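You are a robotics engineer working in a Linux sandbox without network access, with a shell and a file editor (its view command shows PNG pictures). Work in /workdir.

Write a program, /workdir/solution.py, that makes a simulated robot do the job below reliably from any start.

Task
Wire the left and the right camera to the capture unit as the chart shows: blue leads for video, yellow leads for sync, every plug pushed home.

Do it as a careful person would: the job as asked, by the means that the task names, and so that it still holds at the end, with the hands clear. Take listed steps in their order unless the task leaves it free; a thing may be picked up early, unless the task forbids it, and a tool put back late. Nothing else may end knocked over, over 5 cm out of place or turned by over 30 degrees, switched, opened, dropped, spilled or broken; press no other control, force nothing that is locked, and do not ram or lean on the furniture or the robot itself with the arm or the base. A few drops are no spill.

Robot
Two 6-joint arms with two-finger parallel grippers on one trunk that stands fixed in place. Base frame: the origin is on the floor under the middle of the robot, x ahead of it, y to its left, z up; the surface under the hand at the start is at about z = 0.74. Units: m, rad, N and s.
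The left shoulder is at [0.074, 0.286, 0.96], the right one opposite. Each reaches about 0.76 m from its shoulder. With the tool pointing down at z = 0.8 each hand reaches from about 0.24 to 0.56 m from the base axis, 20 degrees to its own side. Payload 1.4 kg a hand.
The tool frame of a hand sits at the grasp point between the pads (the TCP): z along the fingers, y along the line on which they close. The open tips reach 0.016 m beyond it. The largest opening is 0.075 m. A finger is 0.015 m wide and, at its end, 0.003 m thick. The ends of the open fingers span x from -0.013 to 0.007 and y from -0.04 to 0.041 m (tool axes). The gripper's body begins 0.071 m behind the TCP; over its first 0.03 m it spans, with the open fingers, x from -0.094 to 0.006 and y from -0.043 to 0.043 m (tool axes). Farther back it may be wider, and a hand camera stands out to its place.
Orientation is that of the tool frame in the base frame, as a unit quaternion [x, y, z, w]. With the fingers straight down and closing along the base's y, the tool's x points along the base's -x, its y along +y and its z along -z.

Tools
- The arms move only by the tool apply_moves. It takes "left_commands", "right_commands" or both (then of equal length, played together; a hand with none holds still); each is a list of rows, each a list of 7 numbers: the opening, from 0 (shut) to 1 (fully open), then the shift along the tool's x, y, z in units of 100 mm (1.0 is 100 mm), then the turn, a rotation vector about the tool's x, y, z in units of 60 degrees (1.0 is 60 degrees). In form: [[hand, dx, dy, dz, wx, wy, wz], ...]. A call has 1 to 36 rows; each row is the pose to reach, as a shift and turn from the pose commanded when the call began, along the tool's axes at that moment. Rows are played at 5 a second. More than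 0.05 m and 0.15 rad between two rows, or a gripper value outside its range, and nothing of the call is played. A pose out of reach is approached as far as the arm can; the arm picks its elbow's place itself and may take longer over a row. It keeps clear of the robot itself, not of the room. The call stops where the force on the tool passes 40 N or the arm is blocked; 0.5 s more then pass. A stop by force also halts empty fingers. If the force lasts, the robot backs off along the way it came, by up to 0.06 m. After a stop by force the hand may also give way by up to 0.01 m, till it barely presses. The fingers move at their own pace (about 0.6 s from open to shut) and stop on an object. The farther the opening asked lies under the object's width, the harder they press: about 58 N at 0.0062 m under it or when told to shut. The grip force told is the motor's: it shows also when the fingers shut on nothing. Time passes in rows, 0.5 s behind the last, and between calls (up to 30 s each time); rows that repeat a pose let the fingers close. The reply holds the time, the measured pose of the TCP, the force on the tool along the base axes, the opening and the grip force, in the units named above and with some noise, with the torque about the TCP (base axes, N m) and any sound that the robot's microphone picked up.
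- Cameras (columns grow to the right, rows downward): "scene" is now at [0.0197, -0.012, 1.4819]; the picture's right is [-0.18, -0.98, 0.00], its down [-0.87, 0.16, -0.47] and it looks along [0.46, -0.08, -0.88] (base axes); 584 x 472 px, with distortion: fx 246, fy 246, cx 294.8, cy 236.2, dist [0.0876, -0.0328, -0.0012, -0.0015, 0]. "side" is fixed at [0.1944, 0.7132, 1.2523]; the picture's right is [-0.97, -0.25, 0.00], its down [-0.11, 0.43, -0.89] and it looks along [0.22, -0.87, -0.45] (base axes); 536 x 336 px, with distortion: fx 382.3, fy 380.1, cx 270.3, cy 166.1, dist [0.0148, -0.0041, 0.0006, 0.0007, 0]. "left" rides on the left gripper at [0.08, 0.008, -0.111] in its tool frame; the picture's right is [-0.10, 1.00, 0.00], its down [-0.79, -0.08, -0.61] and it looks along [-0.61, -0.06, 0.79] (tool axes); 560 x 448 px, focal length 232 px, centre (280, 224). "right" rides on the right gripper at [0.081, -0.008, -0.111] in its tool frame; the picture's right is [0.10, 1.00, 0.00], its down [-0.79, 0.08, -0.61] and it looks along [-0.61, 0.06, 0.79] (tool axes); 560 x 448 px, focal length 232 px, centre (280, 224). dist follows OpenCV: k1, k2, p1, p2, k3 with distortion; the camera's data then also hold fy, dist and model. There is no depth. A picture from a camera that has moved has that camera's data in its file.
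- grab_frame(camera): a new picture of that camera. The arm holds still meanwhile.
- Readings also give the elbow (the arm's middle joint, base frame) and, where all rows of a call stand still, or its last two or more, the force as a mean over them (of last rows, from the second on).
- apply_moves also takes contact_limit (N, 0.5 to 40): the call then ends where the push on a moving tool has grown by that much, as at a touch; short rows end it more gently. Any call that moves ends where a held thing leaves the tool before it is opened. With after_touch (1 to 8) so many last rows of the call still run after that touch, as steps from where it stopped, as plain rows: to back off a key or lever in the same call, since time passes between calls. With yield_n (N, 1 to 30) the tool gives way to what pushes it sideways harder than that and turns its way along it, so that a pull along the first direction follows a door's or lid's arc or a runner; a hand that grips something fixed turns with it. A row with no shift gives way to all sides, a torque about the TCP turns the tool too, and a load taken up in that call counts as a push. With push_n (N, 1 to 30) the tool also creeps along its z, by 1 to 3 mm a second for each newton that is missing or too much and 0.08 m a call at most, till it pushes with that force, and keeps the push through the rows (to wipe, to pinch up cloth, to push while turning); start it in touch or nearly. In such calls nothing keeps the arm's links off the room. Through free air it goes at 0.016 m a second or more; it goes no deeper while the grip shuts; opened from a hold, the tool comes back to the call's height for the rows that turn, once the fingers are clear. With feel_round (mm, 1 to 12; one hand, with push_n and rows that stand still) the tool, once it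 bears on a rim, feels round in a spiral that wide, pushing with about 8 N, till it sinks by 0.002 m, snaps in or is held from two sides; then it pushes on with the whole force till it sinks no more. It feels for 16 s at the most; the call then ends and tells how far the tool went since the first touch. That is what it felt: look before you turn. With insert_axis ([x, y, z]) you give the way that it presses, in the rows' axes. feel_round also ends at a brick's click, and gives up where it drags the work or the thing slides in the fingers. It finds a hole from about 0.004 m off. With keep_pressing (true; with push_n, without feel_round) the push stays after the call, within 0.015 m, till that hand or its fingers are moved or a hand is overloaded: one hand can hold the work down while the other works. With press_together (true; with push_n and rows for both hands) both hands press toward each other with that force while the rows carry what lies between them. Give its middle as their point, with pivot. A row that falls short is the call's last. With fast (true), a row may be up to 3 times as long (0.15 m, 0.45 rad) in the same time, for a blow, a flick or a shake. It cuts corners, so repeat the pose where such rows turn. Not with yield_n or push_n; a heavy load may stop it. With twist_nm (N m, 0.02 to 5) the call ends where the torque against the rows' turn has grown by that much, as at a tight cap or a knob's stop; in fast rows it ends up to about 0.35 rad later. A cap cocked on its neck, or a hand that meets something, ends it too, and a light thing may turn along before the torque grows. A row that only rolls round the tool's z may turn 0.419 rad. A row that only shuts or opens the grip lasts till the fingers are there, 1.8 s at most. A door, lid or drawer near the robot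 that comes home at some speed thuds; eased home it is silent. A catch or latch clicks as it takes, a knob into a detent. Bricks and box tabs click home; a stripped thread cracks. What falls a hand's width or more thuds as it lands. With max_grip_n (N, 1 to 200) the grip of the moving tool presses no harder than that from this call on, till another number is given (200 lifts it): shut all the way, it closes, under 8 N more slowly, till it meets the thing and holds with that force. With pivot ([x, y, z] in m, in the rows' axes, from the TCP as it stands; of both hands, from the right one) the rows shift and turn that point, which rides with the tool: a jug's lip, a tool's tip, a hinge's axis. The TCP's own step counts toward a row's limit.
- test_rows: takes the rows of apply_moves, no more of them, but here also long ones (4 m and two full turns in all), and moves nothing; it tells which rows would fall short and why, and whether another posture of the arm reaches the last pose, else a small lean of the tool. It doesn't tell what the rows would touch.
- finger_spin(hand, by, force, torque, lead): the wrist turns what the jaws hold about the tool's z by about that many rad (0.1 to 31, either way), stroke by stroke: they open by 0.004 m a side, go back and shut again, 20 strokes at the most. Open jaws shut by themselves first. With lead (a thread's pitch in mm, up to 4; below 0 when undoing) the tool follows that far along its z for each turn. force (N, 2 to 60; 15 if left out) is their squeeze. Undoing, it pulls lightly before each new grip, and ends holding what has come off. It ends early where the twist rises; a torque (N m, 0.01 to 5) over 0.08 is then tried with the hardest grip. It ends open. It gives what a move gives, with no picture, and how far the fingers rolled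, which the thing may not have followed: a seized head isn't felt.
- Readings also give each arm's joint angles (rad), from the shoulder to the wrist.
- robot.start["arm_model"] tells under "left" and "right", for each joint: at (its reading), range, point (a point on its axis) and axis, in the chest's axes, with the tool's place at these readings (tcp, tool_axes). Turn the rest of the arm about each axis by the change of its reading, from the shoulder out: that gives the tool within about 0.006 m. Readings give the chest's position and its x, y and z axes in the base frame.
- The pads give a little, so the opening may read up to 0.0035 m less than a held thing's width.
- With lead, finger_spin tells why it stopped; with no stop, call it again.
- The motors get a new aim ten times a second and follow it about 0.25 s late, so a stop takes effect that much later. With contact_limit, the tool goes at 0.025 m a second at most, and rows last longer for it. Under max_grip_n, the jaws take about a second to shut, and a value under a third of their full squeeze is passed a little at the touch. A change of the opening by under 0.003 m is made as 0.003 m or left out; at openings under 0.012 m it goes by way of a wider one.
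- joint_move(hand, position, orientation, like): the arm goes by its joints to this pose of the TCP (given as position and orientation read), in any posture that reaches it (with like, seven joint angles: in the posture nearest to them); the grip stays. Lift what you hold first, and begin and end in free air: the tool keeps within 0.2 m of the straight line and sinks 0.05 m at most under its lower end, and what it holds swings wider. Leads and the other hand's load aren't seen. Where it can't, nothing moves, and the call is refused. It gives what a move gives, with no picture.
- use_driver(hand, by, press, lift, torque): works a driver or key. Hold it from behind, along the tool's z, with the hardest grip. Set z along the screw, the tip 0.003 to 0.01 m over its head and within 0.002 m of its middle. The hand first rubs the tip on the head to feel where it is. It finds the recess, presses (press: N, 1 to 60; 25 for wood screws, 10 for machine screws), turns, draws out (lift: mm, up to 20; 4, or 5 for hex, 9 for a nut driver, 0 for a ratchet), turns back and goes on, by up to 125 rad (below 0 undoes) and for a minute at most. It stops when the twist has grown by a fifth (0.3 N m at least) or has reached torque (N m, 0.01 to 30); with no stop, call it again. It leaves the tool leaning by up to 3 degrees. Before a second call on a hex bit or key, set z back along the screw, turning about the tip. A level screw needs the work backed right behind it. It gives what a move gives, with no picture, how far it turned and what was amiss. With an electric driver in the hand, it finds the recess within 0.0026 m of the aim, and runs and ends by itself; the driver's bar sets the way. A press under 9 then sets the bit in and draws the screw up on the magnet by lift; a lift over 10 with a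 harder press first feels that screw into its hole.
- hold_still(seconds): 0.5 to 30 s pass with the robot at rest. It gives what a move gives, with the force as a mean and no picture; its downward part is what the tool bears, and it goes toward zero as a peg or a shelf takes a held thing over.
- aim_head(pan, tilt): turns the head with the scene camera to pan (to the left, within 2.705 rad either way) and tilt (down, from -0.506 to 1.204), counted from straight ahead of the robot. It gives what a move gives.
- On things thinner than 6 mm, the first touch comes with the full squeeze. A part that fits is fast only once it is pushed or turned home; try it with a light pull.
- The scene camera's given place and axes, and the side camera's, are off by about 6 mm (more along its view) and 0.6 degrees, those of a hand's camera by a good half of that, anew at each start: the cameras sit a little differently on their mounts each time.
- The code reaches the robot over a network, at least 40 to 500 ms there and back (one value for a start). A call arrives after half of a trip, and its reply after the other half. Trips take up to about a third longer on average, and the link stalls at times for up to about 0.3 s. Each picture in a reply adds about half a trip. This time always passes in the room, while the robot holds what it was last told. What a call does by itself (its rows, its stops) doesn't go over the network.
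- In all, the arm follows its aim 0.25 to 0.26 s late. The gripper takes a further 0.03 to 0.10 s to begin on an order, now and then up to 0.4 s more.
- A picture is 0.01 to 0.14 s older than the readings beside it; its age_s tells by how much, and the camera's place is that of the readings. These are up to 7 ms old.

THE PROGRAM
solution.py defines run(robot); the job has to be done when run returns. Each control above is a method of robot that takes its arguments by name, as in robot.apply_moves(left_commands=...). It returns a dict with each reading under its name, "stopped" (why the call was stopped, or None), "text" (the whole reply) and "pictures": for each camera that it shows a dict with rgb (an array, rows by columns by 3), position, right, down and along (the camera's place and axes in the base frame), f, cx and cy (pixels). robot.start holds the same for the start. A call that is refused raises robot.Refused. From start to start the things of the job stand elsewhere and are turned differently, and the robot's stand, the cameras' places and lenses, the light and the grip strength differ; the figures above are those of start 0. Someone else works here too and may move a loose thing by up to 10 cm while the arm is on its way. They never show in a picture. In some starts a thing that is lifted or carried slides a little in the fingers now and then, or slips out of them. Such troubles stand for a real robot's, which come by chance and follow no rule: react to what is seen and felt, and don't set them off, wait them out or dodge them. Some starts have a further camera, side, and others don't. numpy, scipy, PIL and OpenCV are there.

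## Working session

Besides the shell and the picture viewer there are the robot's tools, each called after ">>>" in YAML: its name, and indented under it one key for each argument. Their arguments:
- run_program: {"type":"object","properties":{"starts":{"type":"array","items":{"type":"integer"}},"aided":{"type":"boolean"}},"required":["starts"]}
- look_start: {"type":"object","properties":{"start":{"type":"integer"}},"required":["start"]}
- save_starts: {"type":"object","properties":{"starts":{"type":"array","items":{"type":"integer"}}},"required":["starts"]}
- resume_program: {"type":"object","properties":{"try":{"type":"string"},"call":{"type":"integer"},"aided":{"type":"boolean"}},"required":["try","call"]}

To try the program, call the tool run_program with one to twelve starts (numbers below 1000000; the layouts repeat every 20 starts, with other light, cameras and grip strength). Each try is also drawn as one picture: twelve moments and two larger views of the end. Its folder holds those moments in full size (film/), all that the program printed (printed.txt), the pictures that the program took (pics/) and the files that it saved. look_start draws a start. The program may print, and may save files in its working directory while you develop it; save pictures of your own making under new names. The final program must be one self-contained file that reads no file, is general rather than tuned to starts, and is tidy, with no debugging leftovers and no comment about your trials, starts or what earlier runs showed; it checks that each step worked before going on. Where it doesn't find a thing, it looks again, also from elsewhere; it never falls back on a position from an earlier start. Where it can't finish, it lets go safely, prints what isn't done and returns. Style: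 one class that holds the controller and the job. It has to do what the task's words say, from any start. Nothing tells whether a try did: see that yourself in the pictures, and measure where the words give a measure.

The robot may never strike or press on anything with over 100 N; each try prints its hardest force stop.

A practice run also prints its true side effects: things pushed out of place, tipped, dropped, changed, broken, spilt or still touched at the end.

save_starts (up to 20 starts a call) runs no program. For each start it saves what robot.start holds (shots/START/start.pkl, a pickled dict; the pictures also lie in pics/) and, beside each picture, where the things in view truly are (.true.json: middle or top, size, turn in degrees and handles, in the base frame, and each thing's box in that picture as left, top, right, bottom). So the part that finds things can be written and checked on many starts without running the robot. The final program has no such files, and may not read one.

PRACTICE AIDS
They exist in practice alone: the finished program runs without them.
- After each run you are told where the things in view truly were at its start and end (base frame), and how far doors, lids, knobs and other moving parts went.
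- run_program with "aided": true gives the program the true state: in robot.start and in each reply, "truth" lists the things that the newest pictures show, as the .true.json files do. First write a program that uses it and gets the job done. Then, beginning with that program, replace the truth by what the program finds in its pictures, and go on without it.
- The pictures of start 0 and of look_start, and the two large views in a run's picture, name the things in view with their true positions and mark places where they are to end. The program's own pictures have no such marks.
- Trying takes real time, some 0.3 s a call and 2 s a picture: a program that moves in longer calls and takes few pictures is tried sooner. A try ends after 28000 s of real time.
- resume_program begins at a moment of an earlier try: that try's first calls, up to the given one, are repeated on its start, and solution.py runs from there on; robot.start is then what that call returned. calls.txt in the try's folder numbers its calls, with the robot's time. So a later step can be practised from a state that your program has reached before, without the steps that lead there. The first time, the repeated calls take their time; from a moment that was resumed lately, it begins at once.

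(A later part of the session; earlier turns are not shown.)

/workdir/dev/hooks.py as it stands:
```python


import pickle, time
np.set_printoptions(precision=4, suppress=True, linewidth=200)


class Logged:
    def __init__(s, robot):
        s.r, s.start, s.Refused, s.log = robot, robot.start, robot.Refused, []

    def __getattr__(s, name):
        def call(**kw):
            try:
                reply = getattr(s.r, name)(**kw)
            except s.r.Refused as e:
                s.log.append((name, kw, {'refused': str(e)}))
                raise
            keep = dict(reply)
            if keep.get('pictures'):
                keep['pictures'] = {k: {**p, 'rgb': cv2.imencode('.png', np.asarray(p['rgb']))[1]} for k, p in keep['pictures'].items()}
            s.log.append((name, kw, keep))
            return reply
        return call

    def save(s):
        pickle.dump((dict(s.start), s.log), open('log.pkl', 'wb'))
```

```bash
cd /workdir; wc -l src/*.py; cat build.sh; cat src/p1_geometry.py
```

```text
  228 src/p1_geometry.py
  251 src/p2_vision.py
  118 src/p3_leads.py
  109 src/p4_trace.py
   76 src/p5_grips.py
  258 src/p6_motion.py
  228 src/p7_handling.py
  178 src/p8_plan.py
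    4 src/p9_run.py
 1450 total
#!/bin/bash
cd /workdir
cat src/p[1-8]_*.py > dev/lib.py
if [ -n "$1" ]; then cat dev/lib.py dev/hooks.py dev/$1.py > solution.py; else cat src/p[1-9]_*.py > solution.py; fi
python -c "import ast;ast.parse(open('solution.py').read())"
"""Wire a stereo pair of cameras to its capture unit with four patch leads.

All seeing is done with the two hand cameras. The rig (unit and cameras) is the
reference: every picture that shows it also calibrates the arm that took it.
The joints are soft and sticky, so moves and pushes are planned joint by joint.
"""
from contextlib import suppress
from itertools import islice, product
from types import SimpleNamespace as Record

import cv2
import numpy as np

X, Y, Z = np.eye(3)
HANDS = ("left", "right")
SIDE = {"left": 1, "right": -1}
TABLE = 0.74
FULL_OPENING = 0.075


# ---------------------------------------------------------------- geometry

def rotation(vector):
    return cv2.Rodrigues(np.asarray(vector, float))[0]


def rotation_vector(matrix):
    axis = np.array([matrix[2, 1] - matrix[1, 2], matrix[0, 2] - matrix[2, 0],
                     matrix[1, 0] - matrix[0, 1]]) / 2
    sine = np.linalg.norm(axis)
    return axis * np.arctan2(sine, (np.trace(matrix) - 1) / 2) / max(sine, 1e-12)


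def frame(place=(0, 0, 0), axes=np.eye(3)):
    pose = np.eye(4)
    pose[:3, :3], pose[:3, 3] = axes, place
    return pose


def squared_up(axes):
    u, _, vt = np.linalg.svd(axes)
    return u @ vt


def quaternion_axes(quaternion):
    vector, w = np.array(quaternion[:3], float), quaternion[3]
    sine = np.linalg.norm(vector)
    return rotation(vector * 2 * np.arctan2(sine, w) / max(sine, 1e-12))


def twist(step):
    """The pose that a small shift and rotation vector lead to."""
    return frame(step[:3], rotation(step[3:]))


def untwist(pose):
    return np.r_[pose[:3, 3], rotation_vector(pose[:3, :3])]


def inverse(pose):
    return frame(-pose[:3, :3].T @ pose[:3, 3], pose[:3, :3].T)


def carry(pose, points):
    return np.asarray(points) @ pose[:3, :3].T + pose[:3, 3]


def shifted(pose, shift):
    return frame(pose[:3, 3] + shift, pose[:3, :3])


def pose_gap(start, end):
    """Shift and rotation vector from one pose to another, in the outer axes."""
    return np.r_[end[:3, 3] - start[:3, 3], rotation_vector(end[:3, :3] @ start[:3, :3].T)]


def heading(pose):
    return np.arctan2(pose[1, 0], pose[0, 0])


def wrapped(angle):
    return (angle + np.pi) % (2 * np.pi) - np.pi


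def level_pose(place, yaw):
    return frame(place, rotation(Z * yaw))


def hand_pose(place, yaw, lean):
    """A tool pose whose fingers point down, leaning forward toward yaw."""
    return frame(place, rotation(Z * yaw) @ rotation(-Y * lean) @ np.diag([-1.0, 1.0, -1.0]))


def hand_yaw(pose):
    return np.arctan2(-pose[0, 1], pose[1, 1])


def spread(shift, degrees):
    """Covariance of a pose from its uncertainty in metres and in degrees."""
    return np.diag(np.r_[np.ones(3) * shift, np.radians(np.ones(3) * degrees)] ** 2)


# ---------------------------------------------------------------- one arm

MOVING_JOINTS = [0, 1, 3, 4, 5, 6]
STIFFNESS = np.array([80.0, 80.0, 80.0, 10.0, 10.0, 10.0])   # N m / rad
STICTION = np.array([5, 21, 17, 19, 16, 12]) / 1000          # rad that a joint trails its aim
BACKLASH = np.array([3.0, 1.5, 0.0, 0.0, 3.0, 1.7]) / 1000
# What is calibrated: joint zeros, sag, the arm's base and the camera's mount.
CALIBRATION_SPREAD = np.r_[[0.035] * 6, [0.04] * 3, 0.02, 0.02, 0.008, 0.02, 0.02, 0.05,
                           [0.0015] * 3, [0.006] * 3]
MODEL_NOISE = spread(0.0004, 0.12)


def nominal_mount(hand):
    along = np.array([-0.6092, -0.0595 * SIDE[hand], 0.7908])
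    right = np.array([-0.0975 * SIDE[hand], 0.9952, 0.0])
    return frame((0.080, 0.008 * SIDE[hand], -0.111),
                 squared_up(np.column_stack([right, np.cross(along, right), along])))


def new_arm(start, hand):
    model = start["arm_model"][hand]
    chest = np.array(start["chest position"])
    axes = np.array(model["axis"])[MOVING_JOINTS]
    zero = np.array(model["at"])[MOVING_JOINTS]
    tool = frame(model["tcp"] + chest, squared_up(np.array(model["tool_axes"]).T))
    return Record(
        hand=hand, zero=zero, tool=tool, limits=np.array(model["range"])[MOVING_JOINTS],
        points=np.array(model["point"])[MOVING_JOINTS] + chest, axes=axes / np.linalg.norm(axes, axis=1)[:, None],
        mount=nominal_mount(hand),
        calibration=np.zeros(len(CALIBRATION_SPREAD)), covariance=np.diag(CALIBRATION_SPREAD ** 2),
        sightings=[], trim=np.eye(4), q=zero.copy(), aim=zero.copy(), slack=np.zeros(6),
        trail=np.array([-STICTION, STICTION]), opening=1.0, width=FULL_OPENING, force=np.zeros(3),
        gains=np.ones(3))


def forward(arm, q):
    """The tool's pose by the motors, and its Jacobian."""
    pose, axes, points = np.eye(4), np.empty((6, 3)), np.empty((6, 3))
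    for i, angle in enumerate(q - arm.zero):
        axes[i], points[i] = pose[:3, :3] @ arm.axes[i], carry(pose, arm.points[i])
        turn = rotation(arm.axes[i] * angle)
        pose = pose @ frame(arm.points[i] - turn @ arm.points[i], turn)
    pose = pose @ arm.tool
    return pose, np.vstack([np.cross(axes, pose[:3, 3] - points).T, axes.T])


def modelled_camera(arm, q, calibration):
    """Where the hand's camera is at these angles of the links."""
    q = q + calibration[:6]
    q[1:4] += calibration[6:9] * forward(arm, q)[1][2, 1:4]
    base = frame(arm.points[0]) @ twist(calibration[9:15]) @ frame(-arm.points[0])
    return base @ forward(arm, q)[0] @ arm.mount @ twist(calibration[15:])


def true_camera(arm, q=None):
    """The model's camera, trimmed by the newest picture. The links lag the motors by the gears' slack."""
    return modelled_camera(arm, arm.q - arm.slack if q is None else q, arm.calibration) @ arm.trim


def true_tool(arm, q=None):
    return true_camera(arm, q) @ inverse(arm.mount)


def true_jacobian(arm):
    q = arm.q - arm.slack
    return np.column_stack([pose_gap(true_tool(arm, q), true_tool(arm, q + 1e-5 * unit)) / 1e-5 for unit in np.eye(6)])


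def solve_joints(arm, pose, q=None):
    """Joint angles, near q if given, that truly give this tool pose, or None."""
    if q is None:
        toward, sense = pose[:3, 3] - arm.points[0], arm.axes[0, 2]
        bearing = np.arctan2(toward[1], toward[0])
        q = [sense * bearing, 0.6, 1.6, 0.6, np.pi / 2, sense * wrapped(bearing - hand_yaw(pose))]
    q = np.array(q)
    for _ in range(25):
        error = pose_gap(true_tool(arm, q), pose)
        if np.abs(error).max() < 3e-5:
            return q
        jacobian = forward(arm, q)[1]
        step = np.linalg.solve(jacobian.T @ jacobian + 1e-5 * np.eye(6), jacobian.T @ error)
        q += step / max(1.0, np.abs(step).max() / 0.4)
    return None


def joint_margin(arm, q):
    """How far the nearest joint is from its limit, or the elbow from being straight."""
    if q is None:
        return -1.0
    return min((q - arm.limits[:, 0]).min(), (arm.limits[:, 1] - q).min(), q[2] - 0.45)


def note_joints(arm, q, pose):
    """Take up a reading of the motors, refined with the more finely read pose of the tool."""
    reckoned, jacobian = forward(arm, q)
    weighted = jacobian.T / np.r_[[0.00015] * 3, [0.001] * 3] ** 2
    q = q + np.linalg.solve(weighted @ jacobian + np.eye(6) / 0.0008 ** 2, weighted @ pose_gap(reckoned, pose))
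    arm.slack, arm.q = np.clip(arm.slack + q - arm.q, -BACKLASH, BACKLASH), q


def calibration_jacobian(arm, q):
    back = inverse(modelled_camera(arm, q, arm.calibration))
    return np.array([untwist(back @ modelled_camera(arm, q, arm.calibration + 1e-5 * unit)) / 1e-5
                     for unit in np.eye(len(arm.calibration))]).T


def camera_covariance(arm):
    jacobian = calibration_jacobian(arm, arm.q - arm.slack)
    return jacobian @ arm.covariance @ jacobian.T + MODEL_NOISE


def calibrate(arm, camera, information):
    """Fit the arm's model to all places at which its camera was seen to be, this one included."""
    q = arm.q - arm.slack
    weight = information - information @ np.linalg.solve(np.linalg.inv(MODEL_NOISE) + information, information)
    arm.sightings.append(Record(q=q, camera=camera, weight=weight, jacobian=calibration_jacobian(arm, q)))
    for tolerance in (1e9, 60.0, 20.0, 20.0):
        normal = np.diag(CALIBRATION_SPREAD ** -2)
        pull = -normal @ arm.calibration
        for seen in arm.sightings:
            error = untwist(inverse(modelled_camera(arm, seen.q, arm.calibration)) @ seen.camera)
            weighted = seen.jacobian.T @ seen.weight / (1 + error @ seen.weight @ error / tolerance)
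            normal, pull = normal + weighted @ seen.jacobian, pull + weighted @ error
        arm.covariance = np.linalg.inv(normal)
        arm.calibration = arm.calibration + arm.covariance @ pull
    arm.trim = inverse(modelled_camera(arm, q, arm.calibration)) @ camera
```

```bash
cd /workdir; cat src/p2_vision.py
```

```text
# ---------------------------------------------------------------- pictures

BLUE, YELLOW, LIGHT, DARK, NOT_GREEN, THIN_LINE = range(6)
CHANNELS = np.array([[-1, 0, 1], [0.5, 0.5, -1], [1 / 3] * 3, [-1 / 3] * 3, [0.5, -1, 0.5], [1 / 3] * 3], np.float32)
TABLE_COLOUR = np.array([105, 121, 106])
FINGER_TIP = np.array([0.006, 0.0, 0.016])    # the fingers' rear corner, lowest when the hand leans
# A finger's outer rear edge and its inner front edge: x, y beyond half the opening, z.
FINGER_BACK = np.array([[6, 2.77, 16.44], [6, 4.14, 9], [6, 7.62, -10.48], [6, 23.57, -48.75], [6, 23.73, -60]]) / 1000
FINGER_FRONT = np.array([[-5, 0.03, 16], [-20, 0.27, 0], [-45, 2.32, -26]]) / 1000


def new_view(picture, gains=1.0):
    rgb = np.asarray(picture["rgb"], np.float32)[..., :3] * np.float32(gains)
    return Record(rgb=rgb, f=picture["f"], centre=np.array([picture["cx"], picture["cy"]]) - 0.5,
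                  channels=np.ascontiguousarray(np.vstack(np.moveaxis(rgb @ CHANNELS.T, 2, 0))),
                  size=np.array(rgb.shape[1::-1]), hidden=np.zeros(rgb.shape[:2], np.uint8), pose=None)


def project(view, points):
    """Pixels of points given in the camera's frame."""
    return points[..., :2] / np.maximum(points[..., 2:], 1e-3) * view.f + view.centre


def pixels(view, points):
    return project(view, carry(inverse(view.pose), points))


def sample(image, uv, interpolation=cv2.INTER_LINEAR):
    uv = np.clip(uv, -10, 30000).astype(np.float32)
    return cv2.remap(image, uv[..., 0], uv[..., 1], interpolation)


def in_sight(view, uv, border=5):
    inside = ((uv >= border) & (uv < view.size - 1 - border)).all(-1)
    spot = np.where(inside[..., None], uv, 0).round().astype(int)
    return inside & (view.hidden[spot[..., 1], spot[..., 0]] == 0)


def colour_gains(view):
    """Gains that give the table its usual green, and so undo the camera's colour cast."""
    uv = pixels(view, np.stack(np.meshgrid(np.arange(0.24, 0.5, 0.01), np.arange(-0.45, 0.45, 0.01), [TABLE]), -1))
    columns, rows = uv[in_sight(view, uv)].astype(int).T
    return TABLE_COLOUR / np.median(view.rgb[rows, columns], axis=0)


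def fill_hull(mask, uv):
    hull = cv2.convexHull(np.clip(uv * 16, -1e5, 1e5).astype(np.int32))
    cv2.fillConvexPoly(mask, hull, 1, shift=4)


def finger_line(line, side, width):
    return (line + Y * width / 2) * [1, side, 1]


def gripper_mask(view, mount, width):
    mask = np.zeros_like(view.hidden)
    parts = [[(x, y, z) for x in (0.004, -0.09) for y in (-0.044, 0.044) for z in (-0.066, -0.09)],
             [(x, y, z) for x in (-0.015, -0.07) for y in (-0.033, 0.033) for z in (-0.08, -0.17)]]
    for side in (1, -1):
        back, front = finger_line(FINGER_BACK, side, width), finger_line(FINGER_FRONT, side, width)
        inner = finger_line(FINGER_BACK * [1, 0, 1], side, width)
        parts += [[*back[:3], *inner[:3], *front[:2]], [*back[2:], *inner[2:], *front[1:]],
                  finger_line(np.array([(x, y, z) for x in (0.007, -0.05) for y in (-width / 2, 0.026)
                                        for z in (-0.059, -0.066)]), side, width)]
    for part in parts:
        fill_hull(mask, project(view, carry(inverse(mount), part)))
    return mask


def grown(mask, radius):
    return cv2.dilate(mask, cv2.getStructuringElement(cv2.MORPH_ELLIPSE, (2 * radius + 1,) * 2))


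def find_edges(view, uv, normals, channel, reach):
    """How far along each normal the picture's edge lies, and whether there is one."""
    steps = np.arange(-reach - 2.5, reach + 2.51, 0.25)
    profile = 0
    for aside in (-0.7, 0, 0.7):
        spots = uv[:, None] + steps[:, None] * normals[:, None] + aside * normals[:, None, ::-1] * [-1, 1]
        spots = np.clip(spots, 1, view.size - 3)
        spots[..., 1] += view.size[1] * channel[:, None]
        profile = profile + sample(view.channels, spots, cv2.INTER_CUBIC) / 3
    k = np.arange(-10, 11) * 0.25
    step_kernel = k * np.exp(-k ** 2)
    line_kernel = (1 - 2 * k ** 2) * np.exp(-k ** 2)
    windows = np.lib.stride_tricks.sliding_window_view(profile, len(k), axis=1)
    answer = np.where(channel[:, None] == THIN_LINE, windows @ (2 * line_kernel / np.abs(line_kernel).sum()),
                      windows @ (2 * step_kernel / np.abs(step_kernel).sum()))
    steps = steps[11:-11]
    before, middle, after = answer[:, :-2], answer[:, 1:-1], answer[:, 2:]
    peaks = (middle >= before) & (middle > after)
    best = np.arange(len(uv)), (peaks * middle * np.exp(-0.5 * (steps / reach) ** 2)).argmax(1)
    a, b, c = before[best], middle[best], after[best]
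    return steps[best[1]] + 0.125 * (a - c) / np.minimum(a - 2 * b + c, -1e-6), peaks[best] & (b > 5)


def fit_outline(view, outline, guess, covariance, reaches, start=np.zeros(6)):
    """Move a model, posed in the camera's frame, onto the picture's edges.

    outline(pose) gives its edge points, their inward normals in the picture and their channels.
    """
    prior, step = np.linalg.inv(covariance), start.copy()
    fit = Record(pose=guess, step=step, information=np.zeros((6, 6)), hits=0, share=0.0)
    for reach in reaches:
        pose = guess @ twist(step)
        points, normals, channel = outline(pose)
        seen = carry(pose, points)
        uv = project(view, seen)
        keep = in_sight(view, uv) & (seen[:, 2] > 0.02)
        if keep.sum() < 8:
            return fit
        points, normals, channel, seen, uv = points[keep], normals[keep], channel[keep], seen[keep], uv[keep]
        offset, found = find_edges(view, uv, normals, channel, reach)
        pull = np.c_[normals, -(normals * seen[:, :2]).sum(1) / seen[:, 2]] * view.f / seen[:, 2:] @ pose[:3, :3]
        jacobian = np.c_[pull, np.cross(points, pull)]
        change = np.zeros(6)
        for tolerance in reach * np.array([1.0, 0.5, 0.3, 0.2, 0.2]):
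            weighted = jacobian.T * found / (1 + ((offset - jacobian @ change) / tolerance) ** 2) / 0.5 ** 2
            change = np.linalg.solve(weighted @ jacobian + prior, weighted @ offset - prior @ step)
        step = untwist(twist(step) @ twist(change))
    good = found & (np.abs(offset - jacobian @ change) < 0.6)
    return Record(pose=guess @ twist(step), step=step, information=weighted @ jacobian,
                  hits=int(good.sum()), share=float(good.mean()))


def edge(start, end, inward, facing, channel, count):
    """Rows of point, direction, inward direction, the face's normal and channel."""
    start, end = np.array(start, float), np.array(end, float)
    points = start + ((np.arange(count) + 0.5) / count)[:, None] * (end - start)
    rest = np.r_[(end - start) / np.linalg.norm(end - start), inward, facing, channel]
    return np.hstack([points, np.tile(rest, (count, 1))])


def rectangle(middle, up, half_width, half_height, channel, long_count, short_count):
    wide, high, facing = Y * half_width, up * half_height, np.cross(up, Y)
    return np.vstack([rows for s in (1, -1) for rows in (
        edge(middle + s * high - 0.85 * wide, middle + s * high + 0.85 * wide, -s * up, facing, channel, long_count),
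        edge(middle + s * wide - 0.7 * high, middle + s * wide + 0.7 * high, -s * Y, facing, channel, short_count))])


def circle(middle, radius, channel):
    out = np.array([np.cos(a) * Y + np.sin(a) * Z for a in np.arange(8) * np.pi / 4])
    return np.hstack([middle + radius * out, np.cross(X, out), -out, np.tile(np.r_[-X, channel], (8, 1))])


def edges_outline(view, edges, placed=np.eye(4)):
    """The outline, for fit_outline, of a table of edges that is placed in the fitted frame."""
    points = carry(placed, edges[:, :3])
    along, inward, facing = (edges[:, k:k + 3] @ placed[:3, :3].T for k in (3, 6, 9))
    channel = edges[:, 12].astype(int)

    def outline(pose):
        sight = inverse(pose)[:3, 3] - points
        front = (sight * facing).sum(1) / np.linalg.norm(sight, axis=1) > np.where(channel >= DARK, 0.05, 0.25)
        uv, ahead, inside = (project(view, carry(pose, points + 1e-4 * way)) for way in (0, along, inward))
        normals = (ahead - uv)[:, ::-1] * [-1, 1]
        normals *= (np.sign((normals * (inside - uv)).sum(1)) / (np.linalg.norm(normals, axis=1) + 1e-12))[:, None]
        return points[front], normals[front], channel[front]
    return outline


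def finger_edges(width):
    rows = []
    for side in (1, -1):
        back, front = finger_line(FINGER_BACK, side, width), finger_line(FINGER_FRONT, side, width)
        rows += [edge(a, b, -side * Y, X, DARK, n) for a, b, n in zip(back, back[1:], (4, 6, 20, 10))]
        rows += [edge(a, b, side * Y, X, DARK, 10) for a, b in zip(front, front[1:])]
        rows.append(edge(back[0] - side * 0.0004 * Y, back[0] - side * 0.0012 * Y, -Z, X, DARK, 5))
    return np.vstack(rows)


# ---------------------------------------------------------------- the rig
# Its frame lies on the table under the middle of the unit's face; x points into the sockets.

VIDEO, SYNC = BLUE, YELLOW
KIND_NAME = {VIDEO: "video", SYNC: "sync"}
UNIT_HEIGHT, CAMERA_HEIGHT, CAMERA_OFFSET = 0.055, 0.060, 0.240


def socket_place(device, hand, kind):
    """The socket for one camera's video or sync, on that camera or on the unit."""
    if device == "unit":
        return np.array([0, (0.052 if kind == VIDEO else -0.052) + 0.026 * SIDE[hand], UNIT_HEIGHT])
    return np.array([0, CAMERA_OFFSET * SIDE[hand] + (0.018 if kind == VIDEO else -0.018), CAMERA_HEIGHT])


def rig_edges():
    rows = [rectangle(Z * (UNIT_HEIGHT - 0.037), Z, 0.055, 0.0055, DARK, 20, 3)]
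    for hand in HANDS:
        for kind in (VIDEO, SYNC):
            unit, camera = socket_place("unit", hand, kind), socket_place("camera", hand, kind)
            rows += [rectangle(unit + Z * 0.021, Z, 0.021, 0.005, kind, 10, 3),
                     rectangle(unit + [0.01856, 0, 0.03545], X, 0.0232, 0.0087, kind, 8, 3),
                     rectangle(camera + Z * 0.0201, Z, 0.01475, 0.0052, kind, 8, 3)]
            if kind == VIDEO:
                rows += [rectangle(unit, Z, 0.00655, 0.0045, DARK, 4, 3),
                         rectangle(camera, Z, 0.0068, 0.0049, THIN_LINE, 4, 3)]
            else:
                rows += [circle(unit, 0.0021, DARK), circle(camera, 0.0025, THIN_LINE)]
        middle = np.array([0, CAMERA_OFFSET * SIDE[hand], CAMERA_HEIGHT])
        rows += [rectangle(middle + [0.0305, 0, 0.0306], X, 0.02825, 0.0116, LIGHT, 10, 5),
                 edge(middle + [0.001, -0.031, -0.0189], middle + [0.001, 0.031, -0.0189], Z, -X, DARK, 14)]
        for s in (1, -1):
            rows += [edge(middle + [0.002, s * 0.0357, -0.015], middle + [0.002, s * 0.0357, 0.026], -s * Y, -s * Y, DARK, 8),
                     edge(middle + [0.004, s * 0.0357, -0.0189], middle + [0.062, s * 0.0357, -0.0189], Z, s * Y, DARK, 10)]
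    return np.vstack(rows)


RIG_EDGES = rig_edges()


def colour_maps(view, blur):
    """How blue and how yellow each pixel is, whatever its brightness."""
    rgb = cv2.GaussianBlur(view.rgb, (0, 0), blur)
    red, green, blue = np.moveaxis(rgb / (rgb.sum(2, keepdims=True) + 45), 2, 0)
    return blue - (red + green) / 2, np.minimum(red, green) - blue


def rig_guesses(view, tilt, count):
    """Places of the rig at which its coloured labels best match the picture, if the camera is off by this tilt."""
    blue, yellow = colour_maps(view, 1.2)
    tint = np.clip(blue, 0, 0.12) - np.clip(yellow - 0.05, 0, 0.12)
    tint = np.where(view.hidden, 0, tint).astype(np.float32)
    marks, weights = [], []
    for hand in HANDS:
        for kind in (VIDEO, SYNC):
            unit, camera = socket_place("unit", hand, kind), socket_place("camera", hand, kind)
            sign = 1 if kind == VIDEO else -1
            for aside in (-Y, Y):
                marks += [unit + Z * 0.021 + 0.014 * aside, unit + [0.0186, 0, 0.035] + 0.014 * aside,
                          unit + 0.014 * aside, unit + [0.045, 0, 0.035] + 0.014 * aside]
                weights += [sign, sign, -sign, -sign]
            marks += [camera + Z * 0.02, camera]
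            weights += [sign, -sign]
    xs, ys = np.arange(0.38, 0.72, 0.005), np.arange(-0.3, 0.3, 0.006)
    grid = np.stack(np.meshgrid(xs, ys, [TABLE], indexing="ij"), -1).reshape(-1, 3)
    tilted = frame(view.pose[:3, 3], rotation(tilt)) @ frame(-view.pose[:3, 3])
    guesses = []
    for yaw in np.radians(np.arange(-24, 25, 3)):
        spots = carry(tilted, grid[:, None] + np.array(marks) @ rotation(Z * yaw).T)
        score = sample(tint, pixels(view, spots)) @ weights
        guesses.append((score.max(), tilted @ level_pose(grid[score.argmax()], yaw)))
    return [pose for _, pose in sorted(guesses, key=lambda guess: -guess[0])[:count]]


def fit_rig(view, rig, covariance, reaches, start=np.zeros(6)):
    """The fit's step is what the rig seems to have moved about the camera."""
    return fit_outline(view, edges_outline(view, RIG_EDGES, inverse(view.pose) @ rig), np.eye(4),
                       covariance, reaches, start)
```

```bash
cd /workdir; cat src/p3_leads.py src/p4_trace.py
```

```text
# ---------------------------------------------------------------- the leads
# A plug's frame lies on its axis at the front of its body; x points to the tip.

BODY_LENGTH, BOOT_LENGTH, NOSE_LENGTH, PLUG_HEIGHT = 0.028, 0.010, 0.013, 0.007
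MAP_CORNER, MAP_STEP, MAP_SHAPE = np.array([0.12, -0.62]), 0.002, (280, 620)
# Boxes in the rig's frame: the unit, and each camera's body and foot.
RIG_BOXES = [np.array([[0, -0.11, 0], [0.15, 0.11, 0.091]])] + [
    np.array(box) + Y * side * CAMERA_OFFSET for side in (1, -1)
    for box in ([[0, -0.036, 0.040], [0.10, 0.036, 0.091]], [[0.0, -0.036, 0], [0.07, 0.036, 0.006]])]


def box_corners(box):
    return np.stack(np.meshgrid(*np.transpose(box)), -1).reshape(-1, 3)


def map_points(height):
    return np.dstack([np.moveaxis(np.indices(MAP_SHAPE), 0, 2) * MAP_STEP + MAP_CORNER, np.full(MAP_SHAPE, height)])


def map_values(image, points):
    return sample(image, np.atleast_2d((points[..., :2] - MAP_CORNER) / MAP_STEP)[None, ..., ::-1].reshape(
        -1, points.shape[-2], 2)).reshape(points.shape[:-1])


def lead_colours(view):
    """For each kind of lead, how much of each pixel has its colour."""
    blue, yellow = colour_maps(view, 0.6)
    return {VIDEO: np.clip((blue - 0.02) / 0.14, 0, 1), SYNC: np.clip((yellow - 0.05) / 0.14, 0, 1)}


def table_map(views, height):
    """The leads' colours on the table seen from above, each place from the pictures that show it best."""
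    points = map_points(TABLE + height)
    total, colours = np.zeros(MAP_SHAPE, np.float32), {VIDEO: 0, SYNC: 0}
    for view in views:
        uv, sight = pixels(view, points), view.pose[:3, 3] - points
        clear = cv2.erode(in_sight(view, uv, 2).astype(np.float32), np.ones((3, 3)))
        weight = clear * cv2.blur(clear, (9, 9)) ** 4 * (0.3 * sight[..., 2] / (sight ** 2).sum(2)) ** 8
        total = total + weight
        colours = {kind: colours[kind] + weight * sample(tint, uv) for kind, tint in view.colours.items()}
    colours = {kind: (tint / (total + 1e-12)).astype(np.float32) for kind, tint in colours.items()}
    for tint in colours.values():
        wide = cv2.morphologyEx((tint > 0.15).astype(np.uint8), cv2.MORPH_OPEN, np.ones((25, 25)))
        tint[grown(wide, 12) > 0] = 0
    return colours


def patch(back, front, inner, outer):
    """Points of two strips that lie along a plug, mirrored about its axis."""
    across = np.linspace(inner, outer, 3)
    return np.stack(np.meshgrid(np.linspace(back, front, 7), np.r_[across, -across], [0]), -1).reshape(-1, 3)


def plug_guesses(tint):
    """Poses at which a map shows a thick coloured end with a thin tail, the best first."""
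    thick = cv2.blur(tint, (5, 5))
    spots = map_points(TABLE + PLUG_HEIGHT)[thick > 0.7]
    if not 0 < len(spots) < 30000:
        return []
    parts = [(patch(-0.011, 0.011, 0.001, 0.0045), 1.0), (patch(-0.036, -0.018, 0, 0.001), 0.4),
             (patch(0.019, 0.030, 0.001, 0.006), -0.7), (patch(-0.040, -0.026, 0.007, 0.011), -0.4),
             (patch(-0.010, 0.010, 0.014, 0.018), -0.3)]
    yaws = np.radians(np.arange(0, 360, 6))
    scores = np.array([sum(weight * map_values(tint, spots[:, None] + part @ rotation(Z * yaw).T).mean(1)
                           for part, weight in parts) for yaw in yaws])
    guesses = []
    for i in np.argsort(-scores.max(0)):
        if scores[:, i].max() > 0.6 and all(np.linalg.norm(spots[i] - other) > 0.014 for other, _, _ in guesses):
            guesses.append((spots[i], yaws[scores[:, i].argmax()], scores[:, i].max()))
    return [(level_pose(spot, yaw) @ frame(X * BODY_LENGTH / 2), score) for spot, yaw, score in guesses]


def ring(x, radius, count=16):
    angles = np.arange(count) * 2 * np.pi / count
    return np.c_[np.full(count, x), radius * np.cos(angles), radius * np.sin(angles)]


def rounded_box(box, radius):
    core = box_corners(np.array(box) + [[radius], [-radius]])
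    out = np.array([way for way in np.ndindex(2, 2, 2) if any(way)]) * 1.0
    out *= radius / np.linalg.norm(out, axis=1)[:, None]
    return np.vstack([corner + out * np.sign(corner - core.mean(0)) for corner in core])


PLUG_BODY = {VIDEO: rounded_box([[-BODY_LENGTH, -0.0079, -0.0068], [0, 0.0079, 0.0068]], 0.0015),
             SYNC: np.vstack([ring(0, 0.0067, 32), ring(-BODY_LENGTH, 0.0067, 32)])}
PLUG_TAIL = np.vstack([ring(-BODY_LENGTH, 0.0048), ring(-BODY_LENGTH - BOOT_LENGTH, 0.004), ring(-0.06, 0.005)])


def plug_outline(view, kind):
    """The outline, for fit_outline, of a plug's body where the tail does not join it."""
    body = PLUG_BODY[kind]

    def outline(pose):
        uv = project(view, carry(pose, body))
        hull = cv2.convexHull(uv.astype(np.float32), returnPoints=False).ravel()
        hull = np.r_[hull, hull[0]]
        sides = np.diff(uv[hull], axis=0)
        lengths = np.r_[0, np.cumsum(np.linalg.norm(sides, axis=1))]
        along = np.linspace(0, lengths[-1], int(np.clip(lengths[-1] / 1.5, 24, 90)), endpoint=False)
        points = np.column_stack([np.interp(along, lengths, body[hull, k]) for k in range(3)])
        normals = sides[np.searchsorted(lengths, along, "right") - 1][:, ::-1] * [-1, 1]
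        normals /= np.linalg.norm(normals, axis=1)[:, None]
        tail = cv2.convexHull(project(view, carry(pose, PLUG_TAIL)).astype(np.float32))
        free = np.array([cv2.pointPolygonTest(tail, spot, True) < -1.0
                         for spot in project(view, carry(pose, points)).tolist()])
        return points[free], normals[free], np.full(free.sum(), kind)
    return outline


def fit_plug(view, kind, guess, shifts, degrees, reaches):
    """The plug's outline fitted to the picture; the fit's pose is in the base frame."""
    covariance = np.diag(np.r_[shifts, np.radians(degrees)] ** 2)
    fit = fit_outline(view, plug_outline(view, kind), inverse(view.pose) @ guess, covariance, reaches)
    fit.pose = view.pose @ fit.pose
    return fit


# ---------------------------------------------------------------- which plugs belong together

CABLE_RADIUS, STRIDE = 0.003, 0.008
CABLE_LENGTH = {VIDEO: 0.472, SYNC: 0.495}      # from one plug's body to the other's
BENDS = np.radians([(turn, climb) for turn in (-20, -12, -6, -2, 2, 6, 12, 20) for climb in (-7, 0, 7)])


def colour_evidence(views, kind):
    """A function that tells how well all the pictures agree that points in space have a lead's colour."""
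    tints = []
    for view in views:
        colours = view.colours
        tints.append(cv2.GaussianBlur(np.maximum(colours[kind], 0.5 * colours[VIDEO + SYNC - kind]), (0, 0), 0.7))

    def evidence(points):
        total, weights = 0.5 * 0.02, 0.02
        for view, tint in zip(views, tints):
            uv = pixels(view, points)
            weight = in_sight(view, uv, 2) * (0.1 / ((points - view.pose[:3, 3]) ** 2).sum(-1)) ** 2
            total, weights = total + weight * sample(tint, uv), weights + weight
        return total / weights
    return evidence


def follow_cable(evidence, plug, length):
    """The best courses of a cable that leaves this plug: one set of candidates for each stride."""
    points, angles, costs = carry(plug, [-X * BODY_LENGTH]), np.array([[heading(plug) + np.pi, 0]]), np.zeros(1)
    strides = [Record(points=points, angles=angles, costs=costs, parents=[0])]
    for _ in range(int(length / STRIDE) + 5):
        angles = angles[:, None] + BENDS
        yaw, climb = np.moveaxis(angles, 2, 0)
        points = points[:, None] + STRIDE * np.dstack([np.cos(yaw) * np.cos(climb), np.sin(yaw) * np.cos(climb),
                                                       np.sin(climb)])
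        height = np.maximum(points[..., 2] - TABLE - CABLE_RADIUS, 0)
        points[..., 2] = TABLE + CABLE_RADIUS + height
        climb[height == 0] = 0
        costs = (costs[:, None] + (BENDS ** 2).sum(1) * 6 + 2 * (1 - evidence(points))
                 + np.interp(height, [0, 0.015, 0.06, 0.1], [0, 0.15, 0.3, 3])).ravel()
        points, angles = points.reshape(-1, 3), angles.reshape(-1, 2)
        order = np.argsort(costs)
        cells = np.c_[points / [0.003, 0.003, 0.006], angles / 0.17].round() @ 1000.0 ** np.arange(5)
        keep = order[np.sort(np.unique(cells[order], return_index=True)[1])[:700]]
        points, angles, costs = points[keep], angles[keep], costs[keep]
        strides.append(Record(points=points, angles=angles, costs=costs, parents=keep // len(BENDS)))
    return strides


def course(strides, count, index):
    points = []
    for stride in strides[count::-1]:
        points.append(stride.points[index])
        index = stride.parents[index]
    return np.array(points[::-1])


def arrival(strides, plug, length):
    """The cost and the course of the best candidate that ends in this plug with the right length."""
    best = (np.inf, None)
    for count in range(len(strides) - 10, len(strides)):
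        stride = strides[count]
        gap = carry(inverse(plug), stride.points) + X * BODY_LENGTH
        costs = (stride.costs + (np.minimum(gap[:, 0] + 0.012, 0) ** 2 + (gap[:, 1:] ** 2) @ [1, 0.3]) / 0.004 ** 2
                 + (wrapped(stride.angles[:, 0] - heading(plug)) / 0.5) ** 2
                 + ((count * STRIDE - gap[:, 0] - length) / 0.008) ** 2)
        if costs.min() < best[0]:
            best = (costs.min(), course(strides, count, costs.argmin()))
    return best


def lead_options(views, kind, ends):
    """Every way in which a cable may join two of these ends, or run from one to a plug that is not seen."""
    evidence, length, options = colour_evidence(views, kind), CABLE_LENGTH[kind], []
    for end in ends:
        strides = follow_cable(evidence, end.pose, length)
        for other in ends:
            cost, path = arrival(strides, other.pose, length)
            if other is not end:
                options.append(Record(kind=kind, ends=[end, other], path=path, cost=cost + end.doubt + other.doubt))
        count = round(length / STRIDE)
        path = course(strides, count, 0)
        hidden = Record(pose=level_pose(path[-1], strides[count].angles[0, 0]) @ frame(X * BODY_LENGTH),
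                        socket=None, doubt=None)
        options.append(Record(kind=kind, ends=[end, hidden], path=path, cost=strides[count].costs[0] + end.doubt + 15))
    return options


def find_leads(views, tint, kind, seated):
    """The two leads of a kind, given the map of their colour and the poses of the plugs that are in sockets.

    A lead's lead_by tells how much worse the best other pairing of the plugs explains the pictures.
    """
    ends = [Record(pose=pose, socket=socket, doubt=-50.0) for socket, pose in seated.items()]
    guesses = plug_guesses(tint)
    ends += [Record(pose=pose, socket=None, doubt=20 * max(0.0, 1.3 - score))
             for rank, (pose, score) in enumerate(guesses[:6 - len(seated)]) if rank < 4 - len(seated) or score > 0.9]
    options = lead_options(views, kind, ends)
    for option in options:
        option.key = {id(end) for end in option.ends}
    pairs = sorted(((a, b) for i, a in enumerate(options) for b in options[:i] if not a.key & b.key),
                   key=lambda pair: pair[0].cost + pair[1].cost)
    if not pairs:
        return []
    for lead, other in (pairs[0], pairs[0][::-1]):
        rival = next((a.cost + b.cost for a, b in pairs
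                      if any(o.key & lead.key and o.key & other.key for o in (a, b))), np.inf)
        lead.lead_by = rival - lead.cost - other.cost
    return list(pairs[0])
```

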